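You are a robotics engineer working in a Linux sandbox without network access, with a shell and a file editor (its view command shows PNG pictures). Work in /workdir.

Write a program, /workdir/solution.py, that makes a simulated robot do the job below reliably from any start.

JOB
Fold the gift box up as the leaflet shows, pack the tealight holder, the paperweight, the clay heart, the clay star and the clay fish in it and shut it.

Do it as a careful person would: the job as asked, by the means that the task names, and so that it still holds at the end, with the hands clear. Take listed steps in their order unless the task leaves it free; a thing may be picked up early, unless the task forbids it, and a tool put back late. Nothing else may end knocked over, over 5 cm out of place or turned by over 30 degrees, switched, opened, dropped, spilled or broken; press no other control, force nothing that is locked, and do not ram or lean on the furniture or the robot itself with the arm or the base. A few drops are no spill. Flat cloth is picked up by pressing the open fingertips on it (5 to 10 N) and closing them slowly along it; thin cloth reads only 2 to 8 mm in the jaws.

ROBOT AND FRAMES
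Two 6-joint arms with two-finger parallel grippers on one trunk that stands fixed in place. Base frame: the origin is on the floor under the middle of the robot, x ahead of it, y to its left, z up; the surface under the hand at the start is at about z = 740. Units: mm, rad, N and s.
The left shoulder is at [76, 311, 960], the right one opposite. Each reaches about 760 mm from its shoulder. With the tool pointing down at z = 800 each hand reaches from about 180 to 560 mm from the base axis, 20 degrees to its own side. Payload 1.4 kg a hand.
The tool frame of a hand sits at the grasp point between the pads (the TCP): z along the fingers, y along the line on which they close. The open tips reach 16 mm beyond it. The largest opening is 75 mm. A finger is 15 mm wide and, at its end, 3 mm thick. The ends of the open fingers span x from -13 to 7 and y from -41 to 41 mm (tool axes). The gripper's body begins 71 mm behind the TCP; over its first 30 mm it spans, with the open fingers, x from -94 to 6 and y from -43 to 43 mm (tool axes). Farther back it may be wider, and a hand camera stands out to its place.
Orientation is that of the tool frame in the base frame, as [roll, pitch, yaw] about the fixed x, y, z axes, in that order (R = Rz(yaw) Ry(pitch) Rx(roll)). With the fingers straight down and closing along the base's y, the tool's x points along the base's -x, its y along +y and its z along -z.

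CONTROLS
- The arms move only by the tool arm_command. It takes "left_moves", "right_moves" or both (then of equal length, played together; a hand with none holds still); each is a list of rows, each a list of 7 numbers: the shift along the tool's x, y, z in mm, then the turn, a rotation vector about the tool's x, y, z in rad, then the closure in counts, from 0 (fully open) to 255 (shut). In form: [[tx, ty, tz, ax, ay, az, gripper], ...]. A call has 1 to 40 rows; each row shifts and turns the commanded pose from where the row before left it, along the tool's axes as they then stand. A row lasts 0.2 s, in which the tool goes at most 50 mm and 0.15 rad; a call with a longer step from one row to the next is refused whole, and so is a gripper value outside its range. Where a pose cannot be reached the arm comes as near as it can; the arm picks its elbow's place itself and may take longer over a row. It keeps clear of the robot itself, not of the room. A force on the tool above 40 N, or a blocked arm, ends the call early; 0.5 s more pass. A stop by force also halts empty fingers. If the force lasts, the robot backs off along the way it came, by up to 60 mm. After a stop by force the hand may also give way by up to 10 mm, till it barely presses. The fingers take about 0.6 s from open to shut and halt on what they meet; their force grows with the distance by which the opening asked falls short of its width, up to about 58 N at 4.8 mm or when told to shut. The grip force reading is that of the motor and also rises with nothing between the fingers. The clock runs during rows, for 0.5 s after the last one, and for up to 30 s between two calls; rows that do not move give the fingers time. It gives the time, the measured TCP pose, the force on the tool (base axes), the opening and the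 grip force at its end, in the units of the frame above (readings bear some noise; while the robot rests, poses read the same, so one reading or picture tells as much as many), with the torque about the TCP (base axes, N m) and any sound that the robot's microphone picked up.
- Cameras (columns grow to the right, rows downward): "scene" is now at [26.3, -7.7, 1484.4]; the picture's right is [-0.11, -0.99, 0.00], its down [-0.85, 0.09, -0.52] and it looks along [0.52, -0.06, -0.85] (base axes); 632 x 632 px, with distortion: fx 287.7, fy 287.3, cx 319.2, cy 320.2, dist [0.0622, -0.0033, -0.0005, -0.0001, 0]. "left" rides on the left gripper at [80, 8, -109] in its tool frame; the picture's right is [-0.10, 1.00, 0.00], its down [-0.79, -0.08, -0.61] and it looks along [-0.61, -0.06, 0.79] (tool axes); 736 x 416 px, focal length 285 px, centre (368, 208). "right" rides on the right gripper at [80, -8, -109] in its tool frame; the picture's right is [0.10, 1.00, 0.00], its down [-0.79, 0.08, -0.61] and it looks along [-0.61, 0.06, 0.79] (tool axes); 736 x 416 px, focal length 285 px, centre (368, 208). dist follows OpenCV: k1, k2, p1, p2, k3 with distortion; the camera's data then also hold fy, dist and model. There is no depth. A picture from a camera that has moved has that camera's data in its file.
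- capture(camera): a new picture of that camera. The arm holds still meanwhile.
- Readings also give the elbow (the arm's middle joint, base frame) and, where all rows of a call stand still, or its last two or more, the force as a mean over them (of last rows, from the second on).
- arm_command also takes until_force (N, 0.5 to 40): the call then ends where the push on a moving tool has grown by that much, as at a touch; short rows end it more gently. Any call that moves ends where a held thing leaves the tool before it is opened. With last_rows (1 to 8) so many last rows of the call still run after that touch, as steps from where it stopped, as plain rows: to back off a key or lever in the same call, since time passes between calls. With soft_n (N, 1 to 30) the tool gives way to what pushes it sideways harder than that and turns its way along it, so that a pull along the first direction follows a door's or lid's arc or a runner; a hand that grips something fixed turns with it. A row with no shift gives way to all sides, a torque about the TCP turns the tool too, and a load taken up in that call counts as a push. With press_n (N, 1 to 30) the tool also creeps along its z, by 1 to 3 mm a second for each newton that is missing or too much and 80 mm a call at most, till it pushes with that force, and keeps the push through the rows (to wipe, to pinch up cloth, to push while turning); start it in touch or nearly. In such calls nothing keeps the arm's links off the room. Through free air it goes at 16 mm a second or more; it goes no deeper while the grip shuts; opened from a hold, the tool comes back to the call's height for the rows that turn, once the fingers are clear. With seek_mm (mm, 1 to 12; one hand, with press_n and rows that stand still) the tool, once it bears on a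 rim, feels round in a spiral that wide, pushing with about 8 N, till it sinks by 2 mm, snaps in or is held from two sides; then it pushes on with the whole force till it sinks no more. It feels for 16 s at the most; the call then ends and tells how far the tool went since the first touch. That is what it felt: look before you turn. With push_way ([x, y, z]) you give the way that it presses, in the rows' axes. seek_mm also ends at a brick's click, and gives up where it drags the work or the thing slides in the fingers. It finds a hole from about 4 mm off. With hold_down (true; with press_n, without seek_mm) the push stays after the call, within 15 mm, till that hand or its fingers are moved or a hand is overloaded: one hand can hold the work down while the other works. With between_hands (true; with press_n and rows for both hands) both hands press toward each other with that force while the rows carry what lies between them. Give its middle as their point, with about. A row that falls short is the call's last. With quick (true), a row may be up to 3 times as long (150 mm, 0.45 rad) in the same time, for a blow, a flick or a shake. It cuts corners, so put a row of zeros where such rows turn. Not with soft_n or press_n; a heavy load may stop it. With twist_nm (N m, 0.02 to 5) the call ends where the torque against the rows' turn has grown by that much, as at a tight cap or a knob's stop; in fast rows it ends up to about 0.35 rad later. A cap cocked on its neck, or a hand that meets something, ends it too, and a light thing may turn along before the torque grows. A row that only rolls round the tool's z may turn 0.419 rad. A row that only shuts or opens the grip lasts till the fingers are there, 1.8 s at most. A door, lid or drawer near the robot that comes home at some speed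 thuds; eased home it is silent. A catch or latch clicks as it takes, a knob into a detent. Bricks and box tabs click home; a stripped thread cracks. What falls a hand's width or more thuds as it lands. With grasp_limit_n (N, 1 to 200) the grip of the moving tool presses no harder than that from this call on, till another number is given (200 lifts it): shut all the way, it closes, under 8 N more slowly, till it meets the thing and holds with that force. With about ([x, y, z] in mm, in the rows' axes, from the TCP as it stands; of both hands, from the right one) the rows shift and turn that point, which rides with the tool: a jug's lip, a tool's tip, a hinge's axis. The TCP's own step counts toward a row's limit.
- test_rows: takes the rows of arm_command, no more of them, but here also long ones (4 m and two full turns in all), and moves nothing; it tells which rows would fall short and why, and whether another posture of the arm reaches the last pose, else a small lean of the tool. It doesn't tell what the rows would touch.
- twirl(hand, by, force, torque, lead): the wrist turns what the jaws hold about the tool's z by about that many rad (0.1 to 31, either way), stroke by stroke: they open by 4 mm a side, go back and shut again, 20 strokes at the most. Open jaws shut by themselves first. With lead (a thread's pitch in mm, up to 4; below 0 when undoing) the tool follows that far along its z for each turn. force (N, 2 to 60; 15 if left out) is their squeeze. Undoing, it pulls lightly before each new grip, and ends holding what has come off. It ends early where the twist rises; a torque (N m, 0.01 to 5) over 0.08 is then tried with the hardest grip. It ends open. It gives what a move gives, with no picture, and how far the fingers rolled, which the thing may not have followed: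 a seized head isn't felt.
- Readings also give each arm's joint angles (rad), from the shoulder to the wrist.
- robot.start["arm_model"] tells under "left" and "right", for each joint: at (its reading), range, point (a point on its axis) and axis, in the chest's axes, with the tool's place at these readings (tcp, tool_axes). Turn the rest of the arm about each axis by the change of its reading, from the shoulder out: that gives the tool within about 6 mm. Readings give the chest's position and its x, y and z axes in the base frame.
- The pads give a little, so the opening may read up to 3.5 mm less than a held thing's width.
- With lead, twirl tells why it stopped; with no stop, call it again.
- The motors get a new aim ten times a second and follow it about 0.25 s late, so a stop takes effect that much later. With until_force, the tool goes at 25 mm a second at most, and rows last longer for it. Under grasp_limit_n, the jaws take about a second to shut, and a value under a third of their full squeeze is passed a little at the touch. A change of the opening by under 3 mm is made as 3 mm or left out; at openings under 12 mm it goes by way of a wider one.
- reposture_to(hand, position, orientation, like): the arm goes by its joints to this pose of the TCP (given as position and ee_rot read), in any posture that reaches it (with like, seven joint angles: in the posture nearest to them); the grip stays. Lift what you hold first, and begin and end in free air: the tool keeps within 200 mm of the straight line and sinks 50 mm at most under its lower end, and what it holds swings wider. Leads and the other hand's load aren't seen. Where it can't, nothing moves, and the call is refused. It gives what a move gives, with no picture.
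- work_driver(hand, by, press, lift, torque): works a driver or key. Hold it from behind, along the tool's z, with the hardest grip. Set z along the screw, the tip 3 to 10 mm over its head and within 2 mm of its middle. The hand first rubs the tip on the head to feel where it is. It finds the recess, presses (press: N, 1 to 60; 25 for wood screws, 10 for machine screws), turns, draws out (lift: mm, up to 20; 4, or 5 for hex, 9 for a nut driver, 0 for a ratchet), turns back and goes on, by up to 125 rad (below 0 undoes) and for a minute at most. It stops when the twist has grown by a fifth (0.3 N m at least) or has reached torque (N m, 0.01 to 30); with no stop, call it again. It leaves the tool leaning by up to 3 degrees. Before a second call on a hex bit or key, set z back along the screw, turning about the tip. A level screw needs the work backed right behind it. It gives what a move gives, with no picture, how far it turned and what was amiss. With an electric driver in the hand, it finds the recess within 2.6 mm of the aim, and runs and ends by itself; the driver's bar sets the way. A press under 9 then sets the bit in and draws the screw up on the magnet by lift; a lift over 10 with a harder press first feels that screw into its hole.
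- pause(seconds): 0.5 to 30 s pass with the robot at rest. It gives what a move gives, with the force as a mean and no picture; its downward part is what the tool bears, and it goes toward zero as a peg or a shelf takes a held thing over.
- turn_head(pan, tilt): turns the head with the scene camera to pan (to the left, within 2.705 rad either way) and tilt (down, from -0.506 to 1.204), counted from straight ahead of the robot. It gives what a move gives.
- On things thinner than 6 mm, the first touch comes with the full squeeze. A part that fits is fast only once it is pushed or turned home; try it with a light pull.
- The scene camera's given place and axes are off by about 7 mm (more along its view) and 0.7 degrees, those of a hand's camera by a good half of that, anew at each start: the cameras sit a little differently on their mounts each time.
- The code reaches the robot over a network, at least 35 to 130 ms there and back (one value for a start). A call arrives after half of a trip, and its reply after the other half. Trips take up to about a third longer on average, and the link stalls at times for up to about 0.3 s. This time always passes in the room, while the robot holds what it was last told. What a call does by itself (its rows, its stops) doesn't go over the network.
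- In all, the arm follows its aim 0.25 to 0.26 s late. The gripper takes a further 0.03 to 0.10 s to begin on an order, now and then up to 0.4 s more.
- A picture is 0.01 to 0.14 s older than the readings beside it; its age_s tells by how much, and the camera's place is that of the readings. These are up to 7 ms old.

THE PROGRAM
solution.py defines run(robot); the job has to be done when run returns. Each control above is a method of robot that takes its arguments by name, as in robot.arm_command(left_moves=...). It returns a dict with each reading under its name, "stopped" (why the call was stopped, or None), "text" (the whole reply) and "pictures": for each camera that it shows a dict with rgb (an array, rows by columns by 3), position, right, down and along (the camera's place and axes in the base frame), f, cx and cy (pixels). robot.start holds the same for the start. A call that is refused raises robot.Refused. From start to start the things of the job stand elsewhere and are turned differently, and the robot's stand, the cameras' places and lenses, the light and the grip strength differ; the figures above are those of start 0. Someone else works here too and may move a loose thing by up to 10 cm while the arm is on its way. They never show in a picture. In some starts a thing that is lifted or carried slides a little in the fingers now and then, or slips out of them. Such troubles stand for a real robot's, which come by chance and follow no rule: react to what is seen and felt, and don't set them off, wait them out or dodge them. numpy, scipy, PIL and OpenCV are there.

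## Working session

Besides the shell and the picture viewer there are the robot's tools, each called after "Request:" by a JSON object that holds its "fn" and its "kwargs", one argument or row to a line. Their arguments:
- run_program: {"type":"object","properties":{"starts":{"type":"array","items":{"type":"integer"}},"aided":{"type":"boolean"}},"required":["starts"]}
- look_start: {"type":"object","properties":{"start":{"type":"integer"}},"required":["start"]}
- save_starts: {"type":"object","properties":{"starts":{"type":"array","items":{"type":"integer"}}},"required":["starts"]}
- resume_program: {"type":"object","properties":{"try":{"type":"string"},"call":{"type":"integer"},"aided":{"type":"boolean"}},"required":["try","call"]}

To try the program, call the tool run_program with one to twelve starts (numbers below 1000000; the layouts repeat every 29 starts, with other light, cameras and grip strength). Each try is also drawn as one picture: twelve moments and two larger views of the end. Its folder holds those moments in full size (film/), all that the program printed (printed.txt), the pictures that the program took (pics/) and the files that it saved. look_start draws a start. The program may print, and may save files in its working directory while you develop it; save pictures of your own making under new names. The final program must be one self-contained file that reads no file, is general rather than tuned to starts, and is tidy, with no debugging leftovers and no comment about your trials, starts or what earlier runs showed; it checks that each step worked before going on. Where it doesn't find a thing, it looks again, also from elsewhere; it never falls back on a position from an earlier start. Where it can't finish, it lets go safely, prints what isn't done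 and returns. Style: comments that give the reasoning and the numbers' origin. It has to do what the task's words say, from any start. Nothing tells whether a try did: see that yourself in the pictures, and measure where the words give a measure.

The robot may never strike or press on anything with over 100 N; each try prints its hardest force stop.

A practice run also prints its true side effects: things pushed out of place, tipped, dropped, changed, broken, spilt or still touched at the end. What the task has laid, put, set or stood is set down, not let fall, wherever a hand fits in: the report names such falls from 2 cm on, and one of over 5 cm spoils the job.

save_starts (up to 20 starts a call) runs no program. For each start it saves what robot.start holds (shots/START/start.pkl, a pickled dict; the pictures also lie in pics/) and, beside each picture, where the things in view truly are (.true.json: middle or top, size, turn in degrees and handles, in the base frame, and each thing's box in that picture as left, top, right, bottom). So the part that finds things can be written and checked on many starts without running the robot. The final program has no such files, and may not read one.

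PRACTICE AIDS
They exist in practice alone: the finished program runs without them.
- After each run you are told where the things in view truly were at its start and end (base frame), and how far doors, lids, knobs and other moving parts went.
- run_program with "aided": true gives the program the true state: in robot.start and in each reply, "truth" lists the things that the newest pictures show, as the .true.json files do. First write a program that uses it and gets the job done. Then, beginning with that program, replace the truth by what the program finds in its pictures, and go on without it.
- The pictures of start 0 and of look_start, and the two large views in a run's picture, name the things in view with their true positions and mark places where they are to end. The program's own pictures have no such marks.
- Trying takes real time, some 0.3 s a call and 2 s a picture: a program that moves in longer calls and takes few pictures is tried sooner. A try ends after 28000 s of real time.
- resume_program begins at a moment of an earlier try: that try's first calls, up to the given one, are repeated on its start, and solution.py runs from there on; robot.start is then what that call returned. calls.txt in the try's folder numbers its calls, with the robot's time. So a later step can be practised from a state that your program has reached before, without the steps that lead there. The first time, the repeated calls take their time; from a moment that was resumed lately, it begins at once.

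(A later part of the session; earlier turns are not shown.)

```bash
cd /workdir; cat runs/092_start356/out.txt | head -80; ls runs/092_start356 runs/092_start356/pics | head -60
```

```text
== 0 find the blank (call 0, 0 s, real 0, near 0)
== 1 find the left arm's errors (call 3, 4 s, real 7, near 532)
left 47 0.5 [-54.4  19.4 -70.5]
left 0 9.0 [0. 0. 0.]
left 0 9.0 [0. 0. 0.]
left 0 9.0 [0. 0. 0.]
left 40 0.45 [-23.2 -32.4 -60.7]
left 42 0.51 [ -98.2 -146.2  -14.9]
left 0 9.0 [0. 0. 0.]
left 0 9.0 [0. 0. 0.]
left 48 0.42 [-153.5  -18.   -37.3]
left 0 9.0 [0. 0. 0.]
[] [0. 0. 0. 0. 0. 0.] [0. 0. 0.] [ 2.2 -2.4  1.3]
== FAILED Trouble("the left hand's camera does not make out the blank")
runs/092_start356:
calls.txt
film
film.png
log.pkl
out.txt
pics
printed.txt
solution.py
state_0.pkl
state_1.pkl

runs/092_start356/pics:
000_left.json
000_left.png
000_right.json
000_right.png
000_scene.json
000_scene.png
003_scene.json
003_scene.png
007_left.json
007_left.png
011_left.json
011_left.png
015_left.json
015_left.png
018_left.json
018_left.png
022_left.json
022_left.png
026_left.json
026_left.png
030_left.json
030_left.png
034_left.json
034_left.png
039_left.json
039_left.png
043_left.json
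043_left.png
```

```bash
cd /workdir; cat src/3station.py
```

```text
# ------------------------------------------------- moving about and looking

def tip_of(axes, toward, opening):
    """The lowest corner (tool axes) of the fingertip that lies toward that direction."""
    x = np.interp(axes[2, 0], [-.05, .05], [TIP_FRONT, TIP_BACK])
    return np.array([x, np.sign(axes[:, 1] @ toward) * opening / 2, TIP_Z])


def raised(aim, height):
    return Aim(frame(origin=height * UP) @ aim.pose, aim.opening)


def as_balls(points, radius):
    return np.c_[points, np.full(len(points), radius)]


# One way to do a step: the mm that it has to spare, how well it is liked, the arm, and its lists of Aims.
Plan = namedtuple("Plan", "margin score arm parts")


class Station(Rig):
    """Knows where the table, the box and the items are, and takes the hands among them."""

    def __init__(self, robot):
        super().__init__(robot)
        self.box, self.table, self.scene_camera = np.eye(4), None, None
        self.angles, self.misfit = dict.fromkeys(PANELS, 0.0), 0.0
        self.items, self.casts, self.tries = {}, {}, dict.fromkeys(ITEMS, 0)
        self.parked = set()

    def put(self, axes, place, opening=0.0, toward=(0, 0, 0), force=(0, 0, 0)):
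        """The Aim that has one fingertip at a place, pushing with a force (all in the box frame)."""
        tip, turned = axes @ tip_of(axes, np.array(toward, float), opening), self.box[:3, :3]
        return Aim(self.box @ frame(axes, place - tip), opening, np.r_[turned @ force, turned @ np.cross(tip, force)])

    def card_balls(self, folds={}):
        points = rims(self.angles | folds)
        return as_balls(carry(self.box, points[points[:, 2] > 8]), 2)

    def margin(self, arm, aims):
        """The mm by which Aims keep clear of the arm's limits, of the robot's front and of the leaflet."""
        least, joints = np.inf, None
        for aim in aims:
            joints, miss = arm.solve(aim.pose, joints, aim.push)
            if miss > .5:
                return -10 - miss
            least = min(least, arm.room(joints), arm.room(arm.wound(joints, aim.push)),
                        self.table.off_leaflet(arm.balls(joints, aim.opening)))
        return least

    def rate(self, arm, parts, dislike=0.0):
        """A Plan from lists of Aims. More than 20 mm to spare is no better than 20."""
        margin = self.margin(arm, [aim for part in parts for aim in part[:-1:3] + part[-1:]])
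        return Plan(margin, min(margin, 20) - dislike, arm, parts)

    def swept(self, arm, aims, commanded=False):
        """Balls that cover the arm at all the Aims, or where its commands then are."""
        balls, joints = [], None
        for aim in aims:
            joints = arm.solve(aim.pose, joints)[0]
            balls.append(arm.balls(joints, aim.opening, aim.push if commanded else None))
        return np.vstack(balls or np.zeros((1, 0, 4)))

    def route(self, arm, goal, loaded=False):
        """Rows to an Aim by way of the joints, which never meet a limit so. The shoulder lifts the hand
        and its load over the items (20 mm high) and over the card that stands."""
        self.parked.discard(arm)
        first, last, card = arm.aim_joints, arm.solve(goal.pose)[0], self.card_balls()
        path = np.linspace(first, last, int(np.abs(last - first).max() / .08) + 2)
        load = np.array([(x, y, 8) for x in (-22, 22) for y in (-18, 18)] if loaded else np.zeros((0, 3)))

        def lifted(joints, lift):
            return np.clip(joints + [0, -lift, 0, lift, 0, 0], *(arm.limits + [.03, -.03]).T)

        def clear(joints):
            balls = np.vstack([arm.balls(joints, max(goal.opening, arm.opening)),
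                               as_balls(carry(arm.true_pose(joints), load), 9)])
            return (balls[:, 2] - balls[:, 3]).min() > TABLE + 28 and apart(balls, card) > 15

        def in_reach(joints):
            """Draws the hand back from the leaflet, or takes it out from the robot's front, by the elbow."""
            for _ in range(12):
                at_leaflet = self.table is not None and self.table.off_leaflet(arm.balls(joints, OPEN)) < 8
                way = int(at_leaflet) - int(arm.off_front(joints) < 2.5)
                if way == 0:
                    break
                joints = np.clip(joints + way * np.array([0, -.03, .05, -.02, 0, 0]), *(arm.limits + [.03, -.03]).T)
            return joints

        path = [first] + [in_reach(joints) for joints in path[1:-1]] + [last]
        lifts = maximum_filter1d([next((lift for lift in np.arange(0, .7, .025) if clear(lifted(joints, lift))), .7)
                                  for joints in path], 5)
        poses = [arm.true_pose(lifted(joints, lift)) for joints, lift in zip(path, lifts)]
        return self.track(arm, [Aim(poses[0])] + [Aim(pose, goal.opening) for pose in poses[1:] + [goal.pose]],
                          25 if loaded else 35)

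    def travel(self, arm, goal, loaded=False):
        """Takes a hand through free air to an Aim."""
        self.play({arm: self.route(arm, goal, loaded)}, carrying=loaded)
        note(self, "hover", arm, goal)  # DEV

    def travel_together(self, goals, **options):
        """Takes the hands to their Aims. Where their ways come close, one sets off later."""
        routes = {arm: self.route(arm, goal) for arm, goal in goals.items()}
        if len(routes) == 2:
            first, second = ([self.swept(arm, [aim]) for aim in route] for arm, route in routes.items())
            room, rows = np.array([[apart(a, b) for b in second] for a in first]), np.arange(-60, 60)
            delay = max(range(-len(second), len(first)), key=lambda delay: -abs(delay) / 4 + min(
                25, room[np.clip(rows, 0, len(first) - 1), np.clip(rows - delay, 0, len(second) - 1)].min()))
            routes = {arm: route[:1] * wait + route for (arm, route), wait in zip(routes.items(), (-delay, delay))}
        self.play(routes, **options)

    @staticmethod
    def rest(arm):
        """Up and out to the side, clear of the box and of the scene camera's view."""
        return frame(stance(180 + 30 * arm.side), [290, 500 * arm.side, TABLE + 200])

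    def park(self, *arms):
        arms = [arm for arm in arms or self.arms.values() if arm not in self.parked]
        if arms:
            self.travel_together({arm: Aim(self.rest(arm), arm.opening) for arm in arms}, grasp_limit_n=200)
            self.parked.update(arms)

    def let_go(self, arm):
        """Eases a push off, then lifts the hand from where it has got to."""
        above = max(0, arm.pose[2, 3] - arm.aim[2, 3])
        self.move(arm, [raised(Aim(arm.aim), above + height) for height in (4, 34)], 14)

    def back_out(self, arm):
        """Eases a push off, opens jaws that hold something, and draws the hand back and up."""
        gripping = arm.squeeze > 2 and arm.opening > 0 or 1 < arm.gap > arm.opening + 1
        here = Aim(arm.pose, min(OPEN, arm.gap + 16) if gripping else arm.opening)
        back = Aim(here.pose @ frame(origin=[0, 0, -12]), here.opening)
        self.move(arm, [here] * 4 + [back, raised(back, 45)], 12)
        arm.settle()

    def retreat(self):
        """After a trouble the hands go to rest; the one that holds the box down lets go last.
        Where they are in each other's way, they take turns."""
        arms = sorted(set(self.arms.values()) - self.parked, key=lambda arm: (norm(arm.push[:3]), arm.name))
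        self.unsure.update(arms)
        for step in [partial(self.back_out, arm) for arm in arms] \
                + [partial(self.park, *arms) for arms in ((), [self.right], [self.left], [self.right])]:
            try:
                step()
            except Trouble as trouble:
                print(f"While the hands backed out: {trouble}")

    def regain(self):
        """Rows only tell changes, so an arm that a stop has left unsure is given its resting pose anew."""
        for arm in sorted(self.unsure, key=lambda arm: arm.name):
            joints = arm.solve(self.rest(arm))[0]
            pose = arm.chain(joints)[0]
            try:
                self.take(self.robot.reposture_to(
                    hand=arm.name, position=pose[:3, 3].tolist(), like=np.insert(joints, 2, 0).tolist(),
                    orientation=Rotation.from_matrix(pose[:3, :3]).as_euler("xyz").tolist()))
            except self.robot.Refused as refusal:
                print(f"The {arm.name} hand cannot go to rest: {refusal}")
                continue
            arm.command, arm.aim, arm.aim_joints, arm.push = pose, self.rest(arm), joints, np.zeros(6)
            self.parked.add(arm)
            self.unsure.remove(arm)

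    def safely(self, action):
        """Whether an action went without trouble. If not, the hands are back at rest."""
        try:
            action()
            return True
        except Trouble as trouble:
            print(f"Trouble: {trouble}")
            log("TROUBLE", trouble)  # DEV
            self.retreat()
            self.regain()
            return False

    def survey(self):
        """Finds the flat blank. The head then stays as it is, so the scene camera's pose stays known."""
        self.safely(self.park)
        for pan, tilt in ((0, 1.0), (0, .85), (.25, 1.0), (-.25, 1.0)):
            self.take(self.robot.turn_head(pan=pan, tilt=tilt))
            view = View(self.picture("scene"))
            found = find_blank(view)
            if found:
                self.box, self.scene_camera = found
                self.casts["scene"] = np.median(table_tints(view, inv(self.box) @ self.scene_camera), 0)
                view = View(view.picture, self.scene_camera, self.casts["scene"])
                self.table = Table(view, self.box)
                self.spot_items(view)
                return
        raise Trouble("the flat blank is not in sight")

    def view(self, arm=None):
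        """A new picture from a hand's camera, or from the scene camera."""
        name, camera = (arm.name, arm.pose @ arm.mount) if arm else ("scene", self.scene_camera)
        return View(self.picture(name), camera, self.casts[name])

    def on_floor(self, point):
        return np.all(np.abs(carry(inv(self.box), point)[:2]) < [SIDE_X, WALL_Y])

    def find(self, view, name, near=None):
        """An item on the table or on the box's floor; with `near`, within 130 mm of that place."""
        def allowed(middle):
            return self.table.inside(middle) > -15 and self.table.off_leaflet(as_balls([middle], 0)) > -15 \
                and (near is None or norm((middle - near)[:2]) < 130)

        item = find_item(view, name, allowed)
        x, y, _ = carry(inv(self.box), item.middle) if item else (999, 0, 0)
        return find_item(view, name, allowed, TABLE + CARD) if abs(x) < SIDE_X and LID_END < y < WALL_Y else item

    def spot_items(self, view):
        self.items = {name: item for name in ITEMS if (item := self.find(view, name))}

    def look(self, guesses=({},)):
        """Parks the hands and finds the box, the folds that the guesses name, and the items."""
        self.park()
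        view = self.view()
        for _ in range(3):
            before, tracker = self.box, Tracker(view, self.box, self.table)
            self.box, angles = tracker.fit(self.box, self.angles, guesses)
            if norm((self.box - before)[:3, 3]) < 30:
                break
        self.angles, self.misfit = angles, tracker.misfit(self.box, angles)
        self.spot_items(view)
        seen(self, list(guesses[0]), self.misfit)  # DEV

    def box_moved(self):
        """Someone may have moved the box while the hands were on their way."""
        misfit = Tracker(self.view(), self.box, self.table).misfit(self.box, self.angles)
        if misfit > .02: log("   misfit", round(misfit, 3))  # DEV
        return misfit > .07

    def check_box(self):
        if self.box_moved():
            raise Trouble("the box is no longer where it was")

    def viewpoints(self, arm):
        """Postures over the blank that differ as much as they can, in the order of a short tour."""
        s, postures = arm.side, []
        for facing in np.arange(180 - 120, 180 + 121, 30):
            for lean_x, lean_y in ((0, 0), (-25, 0), (0, 30 * s), (-20, 38 * s), (10, 15 * s), (-10, -15 * s)):
                for target, height in (((-30, 60 * s - 40), 110), ((30, 130 * s - 70), 90),
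                                       ((20, -30), 140), ((-60, -110 * s - 30), 100)):
                    axes = self.box[:3, :3] @ stance(facing, lean_x, lean_y)
                    # The target lies a little beyond the fingertips in the picture.
                    sight, camera = axes @ [-.42, 0, .91], axes @ arm.given_mount[:3, 3]
                    spot = carry(self.box, [*target, 0])
                    pose = frame(axes, spot + sight * (height + camera[2]) / sight[2] - camera)
                    if sight[2] < -.6 and self.margin(arm, [Aim(pose, OPEN)]) > 22:
                        postures.append(arm.solve(pose)[0])
        joints = np.array(postures) * [2, 2, 1.5, 1.5, 2, .8]
        chosen = [int(norm(joints - joints.mean(0), axis=1).argmin())]
        while len(chosen) < 10:
            chosen.append(int(norm(joints[:, None] - joints[chosen], axis=2).min(1).argmax()))
        tour = [chosen.pop(0)]
        while chosen:
            tour.append(chosen.pop(int(norm(joints[chosen] - joints[tour[-1]], axis=1).argmin())))
        return [postures[i] for i in tour]

    def calibrate(self, arm):
        """The readings are off by degrees, but the blank's outline tells the hand camera's true pose."""
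        sightings, views, tints = [], [], []
        for posture in self.viewpoints(arm):
            if not self.safely(partial(self.travel, arm, Aim(arm.true_pose(posture), OPEN))):
                continue
            view = View(self.picture(arm.name))
            guess = inv(self.box) @ arm.pose @ arm.mount
            camera, weight, count, scatter = search_outline(view, guess, 9 if len(sightings) < 1 else 4.5)
            log(arm.name, count, round(scatter, 2), (camera[:3, 3] - guess[:3, 3]).round(1))  # DEV
            views.append(view)
            if count >= 70 and scatter < .35:
                sightings.append(Sighting(arm, self.box @ camera, weight))
                tints.extend(table_tints(view, camera))
                fit_arm(arm, sightings)
        misses = fit_arm(arm, sightings, views[0], finger_edges(views, arm.given_mount, OPEN))
        log(misses.round(1), np.degrees(arm.fix[:6]).round(1), arm.fix[6:9].round(1), arm.fix[12:15].round(1))  # DEV
        self.safely(self.park)
        if np.sum(misses < 3) < 5:
            raise Trouble(f"the {arm.name} hand's camera does not make out the blank")
        self.casts[arm.name] = np.median(tints, 0)
```

```bash
cd /workdir; cat src/2see.py
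```

```text
# ------------------------------------------------------------------ the box

# Box frame: origin under the middle of the floor, y toward the double front wall,
# x toward the far side. All sizes are measured on the flat blank.
CARD = 2.7
SIDE_X, SIDE_EDGE, EAR_Y, EAR_END = 96.5, 147.6, 83.3, 142.5
WALL_Y, TOP_Y, INNER_Y, INNER_EDGE = 86.7, 137.7, 144.5, 192.8
LID_END, FLAP_EDGE, WING_X, WING_EDGE = -300.8, -344.2, 92.3, 135.1

HALF_OUTLINE = [
    [(0, INNER_EDGE), (38, INNER_EDGE)], [(40, 195.8), (69, 195.8)], [(71, INNER_EDGE), (91, INNER_EDGE), (93.8, 145)],
    [(99, EAR_END), (135.6, EAR_END), (145.7, 122.4), (145.7, 84)], [(SIDE_EDGE, 83), (SIDE_EDGE, -83)],
    [(145.7, -84), (145.7, -122.4), (135.6, -EAR_END), (104, -EAR_END)],
    [(109.9, -152), (124, -170), (WING_EDGE, -191.6), (WING_EDGE, -278), (92.7, -294.9)],
    [(87.3, -302), (75.7, FLAP_EDGE), (0, FLAP_EDGE)], [(36, 77.1), (73, 77.1), (73, 81.5), (36, 81.5), (36, 77.1)]]


def blank_outline():
    """Points every 4 mm along the flat blank's outline and slots, with their outward normals."""
    points, normals = [], []
    for line in HALF_OUTLINE:
        for a, b in zip(np.array(line[:-1], float), np.array(line[1:], float)):
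            length = norm(b - a)
            along, count = (b - a) / length, int((length - 3) // 4)
            for i in range(count):
                x, y = a + along * (2 + (i + .5) / count * (length - 4))
                points += [(x, y, CARD), (-x, y, CARD)]
                normals += [(-along[1], along[0], 0), (along[1], along[0], 0)]
    return np.array(points), np.array(normals)


OUTLINE, OUTWARD = blank_outline()

# A panel: what it hangs on, the middle of its crease, the way it extends when flat, and its corners.
Panel = namedtuple("Panel", "parent hinge out corners")


def panel_table():
    def strip(parent, y, half, end, end_half):
        return Panel(parent, (0, y), (0, np.sign(y)), [(-half, y), (half, y), (end_half, end), (-end_half, end)])

    panels = {"front": strip("floor", WALL_Y, 96, TOP_Y, 96), "top": strip("front", TOP_Y, 96, INNER_Y, 94),
              "inner": strip("top", INNER_Y, 93.8, INNER_EDGE, 91), "back": strip("floor", -WALL_Y, 96, -TOP_Y, 96),
              "lid": strip("back", -TOP_Y, WING_X, LID_END, WING_X),
              "flap": strip("lid", LID_END, 87.3, FLAP_EDGE, 75.7)}
    for name, sx in (("far", 1), ("near", -1)):
        panels[name + " side"] = Panel("floor", (sx * SIDE_X, 0), (sx, 0), np.array(
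            [(SIDE_X, -EAR_Y), (SIDE_EDGE, -EAR_Y), (SIDE_EDGE, EAR_Y), (SIDE_X, EAR_Y)]) * [sx, 1])
        panels[name + " wing"] = Panel("lid", (sx * WING_X, -235), (sx, 0), np.array(
            [(WING_X, -142), (109.9, -152), (124, -170), (WING_EDGE, -191.6), (WING_EDGE, -278),
             (WING_X, -295)]) * [sx, 1])
        for end, sy in (("front", 1), ("back", -1)):
            panels[f"{name} {end} ear"] = Panel(name + " side", (sx * 122, sy * EAR_Y), (0, sy), np.array(
                [(99, EAR_Y), (145.7, EAR_Y), (145.7, 122.4), (135.6, EAR_END), (99, EAR_END)]) * [sx, sy])
    panels["floor"] = Panel(None, (0, 0), (0, 0),
                            [(-SIDE_X, -WALL_Y), (SIDE_X, -WALL_Y), (SIDE_X, WALL_Y), (-SIDE_X, WALL_Y)])
    return {name: Panel(parent, np.r_[hinge, CARD / 2], np.r_[out, 0.], np.c_[corners, np.full(len(corners), CARD / 2)])
            for name, (parent, hinge, out, corners) in panels.items()}


PANELS = panel_table()


def panel_pose(name, angles):
    """What the folds (degrees, by panel) do to a panel's points, in the box frame."""
    parent, hinge, out, _ = PANELS[name]
    if parent is None:
        return np.eye(4)
    axes = turn(np.radians(angles[name]) * np.cross(out, UP))
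    return panel_pose(parent, angles) @ frame(axes, hinge - axes @ hinge)


def length_of(name):
    panel = PANELS[name]
    return ((panel.corners - panel.hinge) @ panel.out).max()


def underside(name, reach, along=0.0, **angles):
    """A point on a panel's outer face, `reach` from its crease and `along` it; the way that the panel
    extends; and the way into it. Panels that are not named lie flat."""
    panel, pose = PANELS[name], panel_pose(name, {**dict.fromkeys(PANELS, 0), **angles})
    point = panel.hinge * [1, 1, 0] + reach * panel.out + along * np.abs(np.cross(panel.out, UP))
    return carry(pose, point), pose[:3, :3] @ panel.out, pose[:3, 2]


def rims(angles):
    """Points every 12 mm along the rims of all panels."""
    corners = [carry(panel_pose(name, angles), panel.corners) for name, panel in PANELS.items()]
    return np.vstack([np.linspace(a, b, int(norm(b - a) / 12) + 2)
                      for c in corners for a, b in zip(c, np.roll(c, 1, 0))])


# ----------------------------------------------------------------- pictures

# The logarithms of red and of blue over green, less those of the table.
TINTS = {"table": (0, 0), "card": (.3, -.44), "clay fish": (-.2, .19), "tealight holder": (.16, -.17),
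         "paperweight": (-.19, -.43), "clay heart": (.82, -.35), "clay star": (.27, -.83)}


class View:
    """A picture, its lens, the pose of its camera (columns: right, down, along) and the table's tint in it."""

    def __init__(self, picture, camera=None, cast=(0, 0)):
        self.picture = picture
        axes = np.column_stack([picture[key] for key in ("right", "down", "along")])
        self.camera = frame(turn(turn_of(axes)), picture["position"]) if camera is None else camera
        self.rgb = cv2.GaussianBlur(picture["rgb"].astype(np.float32), (0, 0), .7)
        red, blue = self.rgb[..., 0], self.rgb[..., 2]
        # Brown card is warm and the blue table cold, whatever the light.
        self.warmth = (red - blue) / (red + blue + 60)
        self.brown = red - .6 * blue
        # Colours are told apart beside the table's own, which takes the camera's colour cast out.
        green = self.rgb[..., 1]
        self.tint = np.log((self.rgb[..., ::2] + 6) / (green[..., None] + 6))
        nearest = norm((self.tint - cast)[..., None, :] - np.array(list(TINTS.values())), axis=-1).argmin(-1)
        self.shows = {name: nearest == i for i, name in enumerate(TINTS)}
        # The black hands have the tint of the white holder.
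        self.shows["tealight holder"] &= green > .6 * np.median(green[self.warmth <= max(-.06, self.warmth.min())])
        self.card, self.table = self.shows["card"], self.shows["table"]

    def pixels(self, points, camera=None):
        camera, lens = self.camera if camera is None else camera, self.picture
        d = (points - camera[:3, 3]) @ camera[:3, :3]
        depth = np.maximum(d[..., 2], 1)
        x, y = d[..., 0] / depth, d[..., 1] / depth
        if "dist" in lens:
            k1, k2, p1, p2, k3 = lens["dist"]
            r = np.minimum(x * x + y * y, 4)
            grow = 1 + r * (k1 + r * (k2 + r * k3))
            x, y = (x * grow + 2 * p1 * x * y + p2 * (r + 2 * x * x),
                    y * grow + 2 * p2 * x * y + p1 * (r + 2 * y * y))
        return np.stack([lens["f"] * x + lens["cx"], lens.get("fy", lens["f"]) * y + lens["cy"]], -1) - .5

    def normals(self, points, along, outward, camera=None):
        """Pixels of edge points and the edges' outward normals in the picture."""
        at = self.pixels(points, camera)
        tangent = self.pixels(points + along, camera) - at
        normal = unit(np.c_[tangent[:, 1], -tangent[:, 0]] + 1e-9)
        side = np.sum(normal * (self.pixels(points + outward, camera) - at), 1)
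        return at, normal * np.where(side < 0, -1, 1)[:, None]


def sample(image, pixels):
    """The image at these pixels (rows by columns by 2); NaN outside it."""
    pixels = np.clip(pixels, -9, 9999).astype(np.float32)
    return cv2.remap(image, pixels[..., 0], pixels[..., 1], cv2.INTER_LINEAR, borderValue=(np.nan,) * 3)


def peak(values, index):
    """The fraction of a step by which each row's true peak lies beside index."""
    rows = np.arange(len(index))
    a, b, c = values[rows, index - 1], values[rows, index], values[rows, index + 1]
    return np.clip(.5 * (a - c) / np.minimum(a - 2 * b + c, -1e-6), -1, 1)


def outline_edges(view, camera, reach):
    """Where card meets table within reach (pixels) of the outline, for a camera pose in the box frame."""
    at, normal = view.normals(OUTLINE, np.cross([0, 0, 1], OUTWARD), OUTWARD, camera)
    steps = np.arange(-reach - 3, reach + 3.1, .5)
    line = at[:, None] + normal[:, None] * steps[:, None]
    warmth, brown = sample(view.warmth, line), sample(view.brown, line)
    inside, outside = warmth[:, :-12], np.minimum(warmth[:, 12:], warmth[:, 9:-3])
    slope, steps = np.nan_to_num(brown[:, 4:-8] - brown[:, 8:-4]), steps[6:-6]
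    score = slope * (inside > .03) * (outside < 0) * (inside - outside > .13) * (1 - .3 * np.abs(steps) / reach)
    best = np.clip(score.argmax(1), 1, len(steps) - 2)
    return at + normal * (steps[best] + .5 * peak(slope, best))[:, None], normal, score.max(1) > 6


def fit_outline(view, camera, reaches):
    """The camera's pose in the box frame from the flat blank's outline.
    Returns it with its 6 x 6 weight, the number of edge points that agree and their scatter."""
    scale = np.array([30, 30, 30, .1, .1, .1])
    for reach in reaches:
        edges, normal, found = outline_edges(view, camera, reach)
        if found.sum() < 30:
            return camera, None, 0, 9.0
        fit = least_squares(lambda x: np.r_[np.sum((view.pixels(OUTLINE[found], camera @ small(x)) - edges[found])
                                                   * normal[found], 1), x / scale],
                            np.zeros(6), loss="cauchy", f_scale=max(.5, reach / 6), x_scale=scale, max_nfev=15)
        camera = camera @ small(fit.x)
    good = fit.fun[:-6][np.abs(fit.fun[:-6]) < 1.2]
    return camera, fit.jac.T @ fit.jac, len(good), float(np.sqrt(np.mean(good ** 2))) if len(good) else 9.0


def search_outline(view, camera, degrees):
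    """The camera's pose in the box frame when it may be turned by that many degrees from the one given."""
    inside, outside = (np.nan_to_num(cv2.GaussianBlur(m.astype(np.float32), (0, 0), 3))
                       for m in (view.warmth > .06, view.warmth < -.06))
    grid = np.radians(np.arange(-degrees, degrees + .1, 1.5))
    tries = [camera @ frame(turn([a, b, c])) for a in grid for b in grid for c in grid[::2]]
    a, b = (np.array([view.pixels(OUTLINE[::3] + d * OUTWARD[::3], c) for c in tries]) for d in (-7, 7))
    score = np.nan_to_num(sample(inside, a) * sample(outside, b)).sum(1)
    fits = [fit_outline(view, tries[i], (20, 12, 6, 3, 3)) for i in np.argsort(-score)[:12:3]]
    return max(fits, key=lambda fit: fit[2] / (fit[3] + .15))


def table_tints(view, camera):
    """The table's tints just outside the flat blank, for a camera pose in the box frame."""
    at = view.pixels(OUTLINE + 12 * OUTWARD, camera)[:, None]
    return sample(view.tint, at)[sample(view.warmth, at) < -.02]


def table_map(view, image, xs, ys, z=TABLE):
    """The image laid onto the level z: rows along xs, columns along ys."""
    x, y = np.meshgrid(xs, ys, indexing="ij")
    return sample(image, view.pixels(np.stack([x, y, np.full_like(x, z)], -1)))


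def find_blank(view):
    """The flat blank's pose by the scene camera's given pose, and that camera's true pose beside it."""
    cell = 4.0
    xs, ys = np.arange(-200, 1200, cell), np.arange(-800, 900, cell)
    warmth = np.nan_to_num(table_map(view, view.warmth, xs, ys))
    level = np.clip(warmth / .08, -1, 1).astype(np.float32)
    best, half = (-np.inf,), 100
    for yaw in np.radians(np.arange(-180, 180, 3)):
        pattern = np.zeros((2 * half + 1,) * 2, np.float32)
        for offset, value in ((-20, 1), (-7, 1), (7, -1), (20, -1)):
            cells = np.round((OUTLINE + offset * OUTWARD) @ turn([0, 0, yaw]).T / cell).astype(int) + half
            np.add.at(pattern, (cells[:, 0], cells[:, 1]), value)
        _, score, _, (column, row) = cv2.minMaxLoc(cv2.matchTemplate(level, pattern, cv2.TM_CCORR))
        best = max(best, (score, xs[row + half], ys[column + half], yaw))
    camera, _, count, scatter = fit_outline(view, inv(on_table(*best[1:])) @ view.camera, (8, 5, 3, 3))
    if count < 200 or scatter > .5:
        return None
    seen = view.camera @ inv(camera)
    box = on_table(seen[0, 3], seen[1, 3], yaw_of(seen))
    return box, box @ camera


def finger_outline(gap):
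    """Points and directions along both fingertips' outlines, as a hand camera sees them."""
    corners = np.array([(TIP_FRONT, 6.0, -3.5), (TIP_FRONT, TIP_THICK, TIP_Z), (TIP_FRONT, 0, TIP_Z),
                        (TIP_BACK, 0, TIP_Z + .2), (-27.7, 0, -13.4)]) + [0, gap / 2, 0]
    shares = (np.linspace(.05, .9, 14), np.linspace(.3, .7, 5), np.linspace(.2, .8, 6), np.linspace(.1, .8, 12))
    points = np.vstack([a + np.outer(s, b - a) for a, b, s in zip(corners, corners[1:], shares)])
    along = np.vstack([np.tile(unit(b - a), (len(s), 1)) for a, b, s in zip(corners, corners[1:], shares)])
    return np.vstack([points, points * [1, -1, 1]]), np.vstack([along, along * [-1, 1, -1]])


def finger_edges(views, mount, gap):
    """The fingertips' outlines. They stand still in a hand's pictures, so the median shows them best."""
    grey = np.log(np.median([view.picture["rgb"].mean(2) for view in views], 0) + 10).astype(np.float32)
    points, along = finger_outline(gap)
    at = views[0].pixels(points, mount)
    tangent = views[0].pixels(points + along, mount) - at
    normal = unit(np.c_[-tangent[:, 1], tangent[:, 0]])
    shifts = np.stack(np.meshgrid(*[np.arange(-24, 25.)] * 2), -1).reshape(-1, 1, 2)
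    steps = np.arange(-3.5, 3.6, .25)
    for finger in np.split(np.arange(len(points)), 2):
        here, out = at[finger], 1.5 * normal[finger]
        contrast = np.minimum(sample(grey, here + shifts + out) - sample(grey, here + shifts - out), .7)
        here = here + shifts[np.nan_to_num(contrast).sum(1).argmax()]
        light = np.exp(sample(grey, here[:, None] + normal[finger][:, None] * steps[:, None]))
        rise = light[:, 4:] - light[:, :-4]
        weight = np.maximum(rise - .5 * rise.max(1, keepdims=True), 0) + 1e-9
        at[finger] = here + normal[finger] * (weight @ steps[2:-2] / weight.sum(1))[:, None]
    return points, at, normal


class Sighting:
    """One true pose of a hand camera, with the readings at that moment."""

    def __init__(self, arm, camera, weight):
        self.joints, self.torque = arm.joints, arm.gravity(arm.joints)
        self.rounding = inv(arm.chain(arm.joints)[0]) @ arm.reading
        self.camera = camera
        # Edge points err by 0.5 px as they share their errors; the joints' play adds 0.4 mm and 0.1 degrees.
        spread = inv(weight) * .5 ** 2 + np.diag(np.square([.4] * 3 + [.0018] * 3))
        self.whiten = inv(np.linalg.cholesky(spread))

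    def miss(self, arm, fix):
        way = inv(self.camera) @ arm.true_pose(self.joints, fix, self.torque) @ self.rounding \
            @ arm.given_mount @ small(fix[12:18])
        return self.whiten @ np.r_[way[:3, 3], turn_of(way)]


def fit_arm(arm, sightings, view=None, fingers=None):
    """Fits the arm's corrections; returns each sighting's miss in standard deviations."""
    def misses(x):
        fix = arm.USUAL + x * arm.SPREAD
        parts = [s.miss(arm, fix) for s in sightings]
        if fingers is not None:
            points, edges, normal = fingers
            parts.append(np.sum((view.pixels(points, arm.given_mount @ small(fix[12:18])) - edges) * normal, 1) / .8)
        # Soft bounds keep one bad picture from spoiling the fit.
        r = np.concatenate(parts)
        return np.r_[r / (1 + (r / 4) ** 2) ** .25, x]

    fit = least_squares(misses, (arm.fix - arm.USUAL) / arm.SPREAD, max_nfev=20, ftol=1e-4)
    arm.fix = arm.USUAL + fit.x * arm.SPREAD
    arm.aim = arm.true_pose(arm.aim_joints)
    return np.array([np.sqrt(np.mean(s.miss(arm, arm.fix) ** 2)) for s in sightings])


class Table:
    """The table top and the leaflet that stands on it, from a scene picture of the flat blank."""

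    XS, YS = np.arange(100, 1100, 3.0), np.arange(-900, 900, 3.0)

    def __init__(self, view, box):
        def mapped(mask):
            return (table_map(view, mask.astype(np.float32), self.XS, self.YS) > .5).astype(np.uint8)

        blue = cv2.morphologyEx(mapped(view.table), cv2.MORPH_OPEN, np.ones((5, 5)))
        blank = np.zeros_like(blue)
        cv2.fillConvexPoly(blank, cv2.convexHull(self.cells(carry(box, OUTLINE + 6 * OUTWARD)).astype(np.int32)), 1)
        parts = cv2.connectedComponents(blue | blank)[1]
        own = (parts == parts[blank > 0][0]) & (blue > 0)
        self.rim = cv2.convexHull(cv2.findNonZero(own.astype(np.uint8)))
        top = cv2.fillConvexPoly(np.zeros_like(blue), self.rim, 1)
        # What hides the table beyond the blank's middle, and is wider than an item, is the leaflet.
        coloured = sum(view.shows[name] for name in ITEMS if name != "tealight holder")
        items = mapped(cv2.dilate(coloured.astype(np.uint8), np.ones((3, 3))))
        hidden = top & ~(blue | blank | items) & (self.XS > box[0, 3])[:, None]
        hidden = cv2.morphologyEx(hidden, cv2.MORPH_OPEN, np.ones((1, 30)))
        covered = cv2.dilate(cv2.morphologyEx(top & ~blue & ~blank, cv2.MORPH_OPEN, np.ones((25, 60))), np.ones((9, 9)))
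        hidden &= covered
        # Only before the bare table is card sure to be card:
        # the table's wooden edge and the leaflet's drawings are brown, too.
        rows, columns = np.nonzero(cv2.erode(top, np.ones((3, 3))) & ~covered)
        at = view.pixels(np.c_[self.XS[rows], self.YS[columns], np.full(len(rows), TABLE)])
        backdrop = np.zeros(view.table.shape, np.uint8)
        backdrop[tuple(np.clip(np.round(at[:, ::-1]).astype(int), 0, np.subtract(backdrop.shape, 1)).T)] = 1
        self.backdrop = cv2.morphologyEx(backdrop, cv2.MORPH_CLOSE, np.ones((3, 3))) > 0
        # The grey floor serves as well, where the box overhangs the table's edge.
        brown = cv2.dilate((view.card | self.backdrop).astype(np.uint8), np.ones((5, 5))) > 0
        before = np.arange(len(brown))[:, None] > view.pixels(box[:3, 3])[1]
        self.floor, self.bare = before & ~brown, view
        self.leaflet, self.half_width = on_table(2000, 0, 0), 0
        xs, ys = self.XS[hidden.argmax(0)][hidden.any(0)], self.YS[hidden.any(0)]
        if len(ys) > 50:
            # Its foot is the straight line that most of the hidden part's near border follows.
            lines = [np.polyfit(ys[[i, i + 40]], xs[[i, i + 40]], 1) for i in range(0, len(ys) - 40, 3)]
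            foot = max((np.abs(np.polyval(line, ys) - xs) < 5 + 50 * min(0, .3 - abs(line[0])) for line in lines),
                       key=np.sum)
            line, middle = np.polyfit(ys[foot], xs[foot], 1), (ys[foot][0] + ys[foot][-1]) / 2
            self.leaflet = on_table(np.polyval(line, middle), middle, -np.arctan(line[0]))
            # It is an A3 sheet; what is not seen of its width may be on either side.
            self.half_width = max(np.ptp(ys[foot]) / 2, 425 - np.ptp(ys[foot]) / 2)

    def cells(self, points):
        return (np.asarray(points, float)[..., 1::-1] - [self.YS[0], self.XS[0]]) / 3

    def inside(self, point):
        """How many mm a point lies within the table's edge."""
        return 3 * cv2.pointPolygonTest(self.rim, tuple(self.cells(point)), True)

    def off_leaflet(self, balls):
        """By how many mm balls stay before or beside the leaflet, which leans back by 30 degrees."""
        x, y, z = carry(inv(self.leaflet), balls[:, :3]).T
        return (np.maximum(.46 * z - .89 * x, np.abs(y) - self.half_width) - balls[:, 3]).min()


# The items' heights (mm) and areas (square mm), in the order of packing.
ITEMS = {"clay fish": (16, 1400), "tealight holder": (19, 2370), "paperweight": (18, 1880),
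         "clay heart": (16, 1430), "clay star": (16, 1200)}
Item = namedtuple("Item", "middle footprint")


def find_item(view, name, allowed, level=TABLE):
    """An item's middle and footprint (points around that middle), or None. `allowed` tells where it can be.
    A picture shows an item's flanks too; its footprint is what its outline covers both low and high."""
    height, area = ITEMS[name]
    mask = cv2.morphologyEx(view.shows[name].astype(np.uint8), cv2.MORPH_OPEN, np.ones((3, 3)))
    mask = cv2.morphologyEx(mask, cv2.MORPH_CLOSE, np.ones((3, 3)))
    cv2.drawContours(mask, cv2.findContours(mask, cv2.RETR_EXTERNAL, cv2.CHAIN_APPROX_SIMPLE)[0], -1, 1, -1)
    xs, ys = np.arange(120, 950, 1.5), np.arange(-750, 750, 1.5)
    low, high = (table_map(view, mask.astype(np.float32), xs, ys, level + share * height) > .5 for share in (.15, .85))
    count, parts, stats, middles = cv2.connectedComponentsWithStats((low & high).astype(np.uint8))
    ring = np.array([42 * about("z", degrees)[:, 0] for degrees in range(0, 360, 10)])
    found, ground = [], (view.table | view.card).astype(np.float32)
    for i in range(1, count):
        middle = np.array([xs[0] + 1.5 * middles[i, 1], ys[0] + 1.5 * middles[i, 0], level])
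        size = stats[i, 4] * 1.5 ** 2 / area
        # A gleam on the robot may have an item's colour, but no table or card around it.
        if .35 < size < 1.6 and max(stats[i, 2:4]) * 1.5 < 85 and allowed(middle) \
                and np.nan_to_num(sample(ground, view.pixels(middle + ring)[None])).mean() > .25:
            rows, columns = np.nonzero(parts == i)
            found.append((abs(np.log(size)), i, Item(middle, np.c_[xs[rows], ys[columns]] - middle[:2])))
    return min(found)[2] if found else None


class Tracker:
    """Finds the box's pose and folds by drawing it and comparing the drawing with a picture.
    The comparison is on brownness: none on the table, much on lying card, less on standing card."""

    FINE = 3         # the drawing's pixels to one of the picture

    def __init__(self, view, box, table):
        self.view, self.backdrop = view, table.backdrop
        near = view.pixels(carry(box, [(x, y, z) for x in (-200, 200) for y in (-400, 250) for z in (0, 110)]))
        self.corner = np.maximum(near.min(0).astype(int), 0)
        window = np.s_[self.corner[1]:int(near[:, 1].max()), self.corner[0]:int(near[:, 0].max())]
        card, blue, floor = view.card[window], view.table[window], table.floor[window]

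        def scaled(image, bare):
            behind = np.where(floor, bare[window], np.median(image[window][blue]))
            return (image[window] - behind) / np.maximum(np.percentile(image[window][card], 70) - behind, .01)

        self.seen = .6 * scaled(view.brown, table.bare.brown) + .4 * scaled(view.warmth, table.bare.warmth)
        # The robot, the items and the room say nothing about the box; the blurred rim of the card does.
        # The fish's blurred rim has the table's colour.
        fish = cv2.dilate(cv2.erode(view.shows["clay fish"][window].astype(np.uint8), np.ones((3, 3))),
                          np.ones((11, 11)))
        unchanged = floor & (np.abs(view.rgb - table.bare.rgb)[window].max(2) < 25)
        either = cv2.morphologyEx((card | blue | unchanged).astype(np.uint8), cv2.MORPH_CLOSE, np.ones((5, 5)))
        self.known = (either > fish) & (table.backdrop[window] | floor)
        self.fine = cv2.resize(self.seen, None, fx=self.FINE, fy=self.FINE)

    @staticmethod
    def solids(angles):
        return [carry(panel_pose(name, angles), np.vstack([panel.corners + side * CARD / 2 * UP for side in (-1, 1)]))
                for name, panel in PANELS.items()]

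    def paint(self, box, angles):
        """A picture of panel numbers, and how bright each panel is likely to be."""
        labels, solids = np.zeros(self.fine.shape, np.uint8), [carry(box, solid) for solid in self.solids(angles)]
        eye, shades = self.view.camera[:3, 3], np.zeros(len(solids) + 1)
        # Seen from above, the higher panel hides the lower, and of two walls the nearer hides the farther.
        middles = np.array([solid.mean(0) for solid in solids])
        for i in np.argsort(middles[:, 2] - .04 * norm((middles - eye)[:, :2], axis=1)):
            at = (self.view.pixels(solids[i]) - self.corner + .5) * self.FINE - .5
            cv2.fillConvexPoly(labels, cv2.convexHull(np.round(at * 16).astype(np.int32)), int(i) + 1, shift=4)
            normal = unit(solids[i][len(solids[i]) // 2] - solids[i][0])
            inner = np.sign(normal @ (eye - solids[i][0]))
            # An outer face that is turned to the robot gets no light from other card, and is the darkest.
            shades[i + 1] = .6 + .4 * np.clip(normal[2] * inner, -.3, 1) - .15 * (inner < 0 and normal[0] > .7)
        return labels, shades

    def shrink(self, drawing):
        return cv2.resize(drawing.astype(np.float32), self.seen.shape[::-1], interpolation=cv2.INTER_AREA)

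    def locate(self, box, angles):
        """The pose, within 160 mm and 36 degrees of the one given, at which the box's outline matches best."""
        half, steps = 110, 4.0 * np.arange(-150, 151)
        xs, ys = box[0, 3] + steps, box[1, 3] + steps
        contrast = (self.view.card.astype(np.float32) - self.view.table) * self.backdrop
        level = np.nan_to_num(table_map(self.view, contrast, xs, ys))
        shape, (column, row) = np.zeros(self.view.card.shape, np.float32), self.corner
        height, width = self.seen.shape
        shape[row:row + height, column:column + width] = self.shrink(self.paint(box, angles)[0] > 0)
        shape = np.nan_to_num(table_map(self.view, shape, xs[40:-40], ys[40:-40]))
        pattern, best = shape - cv2.GaussianBlur(shape, (0, 0), 4), (-np.inf,)
        for degrees in np.arange(-36, 37, 1.5):
            turned = cv2.warpAffine(pattern, cv2.getRotationMatrix2D((half, half), degrees, 1), pattern.shape)
            _, score, _, (column, row) = cv2.minMaxLoc(cv2.matchTemplate(level, turned, cv2.TM_CCORR))
            best = max(best, (score, xs[row + half], ys[column + half], yaw_of(box) + np.radians(degrees)))
        return on_table(*best[1:])

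    def misses(self, box, angles, shades=None):
        """The drawing less the picture. Unless given, the panels' shades are drawn toward those seen."""
        labels, likely = self.paint(box, angles)
        if shades is None:
            on = (labels > 0) & np.kron(self.known, np.ones((self.FINE,) * 2, bool))
            count, total = (np.bincount(labels[on], w, len(likely)) for w in (None, self.fine[on]))
            shades = np.clip((total + 300 * likely) / (count + 300), likely - .2, likely + .2) * (likely > 0)
        drawing = self.shrink(shades.astype(np.float32)[labels])
        return (cv2.GaussianBlur(drawing, (0, 0), .95) - self.seen)[self.known], shades

    def cost(self, state):
        return np.log1p((self.misses(*state)[0] / .25) ** 2).sum()

    def misfit(self, box, angles):
        """The share of the picture on and around the box that contradicts the drawing."""
        around = cv2.dilate(self.shrink(self.paint(box, angles)[0] > 0), np.ones((9, 9)))[self.known] > .5
        return np.sum(np.abs(self.misses(box, angles)[0][around]) > .55) / (around.sum() + 200)

    def refine(self, box, angles, loose):
        """Fits the pose, and the angles of the loose panels, by Gauss-Newton steps."""
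        def moved(x):
            return box @ frame(turn([0, 0, x[2] / 200]), [x[0], x[1], 0]), \
                {**angles, **{name: angles[name] + 1.5 * d for name, d in zip(loose, x[3:])}}

        for _ in range(4):
            miss, shades = self.misses(box, angles)
            slope = np.array([self.misses(*moved(x), shades)[0] - self.misses(*moved(-x), shades)[0]
                              for x in np.eye(3 + len(loose))]) / 2
            weighted = slope / (1 + (miss / .25) ** 2)
            step = np.linalg.solve(weighted @ slope.T + .01 * np.eye(len(slope)), -weighted @ miss)
            box, angles = moved(np.clip(step, -4, 4))
        return box, angles

    def fit(self, box, angles, guesses):
        """The pose and the folds that suit the picture best, whether the box has stayed or moved.
        Each guess gives the angles of some panels; the first and the last differ most."""
        folds = [{**angles, **guess} for guess in guesses]

        def settled(box):
            return self.refine(*min(((box, fold) for fold in folds), key=self.cost), list(guesses[0]))

        best = settled(box)
        for stride in (len(folds) - 1 or 1, 2):
            moved = min(((self.locate(box, fold), fold) for fold in [best[1]] + folds[::stride]), key=self.cost)
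            best = min(best, settled(self.refine(*moved, [])[0]), key=self.cost)
            if self.misfit(*best) < .012:
                break
        return best
```

```bash
cd /workdir; python3 -c "
import cv2,glob,numpy as np
fs=sorted(glob.glob('runs/092_start356/pics/0*_left.png'))[1:]
ims=[cv2.imread(f) for f in fs]
while len(ims)%3: ims.append(np.zeros_like(ims[0]))
rows=[np.hstack(ims[i:i+3]) for i in range(0,len(ims),3)]
cv2.imwrite('tmp/a.png',np.vstack(rows))
"; cat tmp/off.py; cat runs/092_start356/printed.txt
```

```text
"""helpers: a Job rebuilt offline from a state file"""
import pickle, glob, sys
src = ''.join(open(f).read() for f in sorted(glob.glob('/workdir/src/[1-6]*.py'))) + open('/workdir/src/dev.py').read().replace('def print(*a): pass','')
exec(compile(src,'sol','exec'))
def log(*a): print(*a)
class R0:
    class Refused(Exception): pass
    def __init__(s): s.start=pickle.load(open(sorted(glob.glob('/workdir/shots/*/start.pkl'))[0],'rb')); s.n=0
def job(run,index):
    j=Job(R0()); load(j,run,index); return j
def lead(arm,aim):
    q=arm.solve(aim.pose,None,aim.push)[0]; w=arm.wound(q,aim.push)-q; sh=norm(arm.lasting(aim).push)/(norm(aim.push)+1e-9); a,b=arm.chain(q)[0],arm.chain(q+w)[0]
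    return f"dist {norm(a[:3,3]-b[:3,3]):.0f} ang {norm(turn_of(inv(a)@b)):.2f} share {sh:.2f} lead {np.round(w*100)} q {np.round(q*10)}"
```

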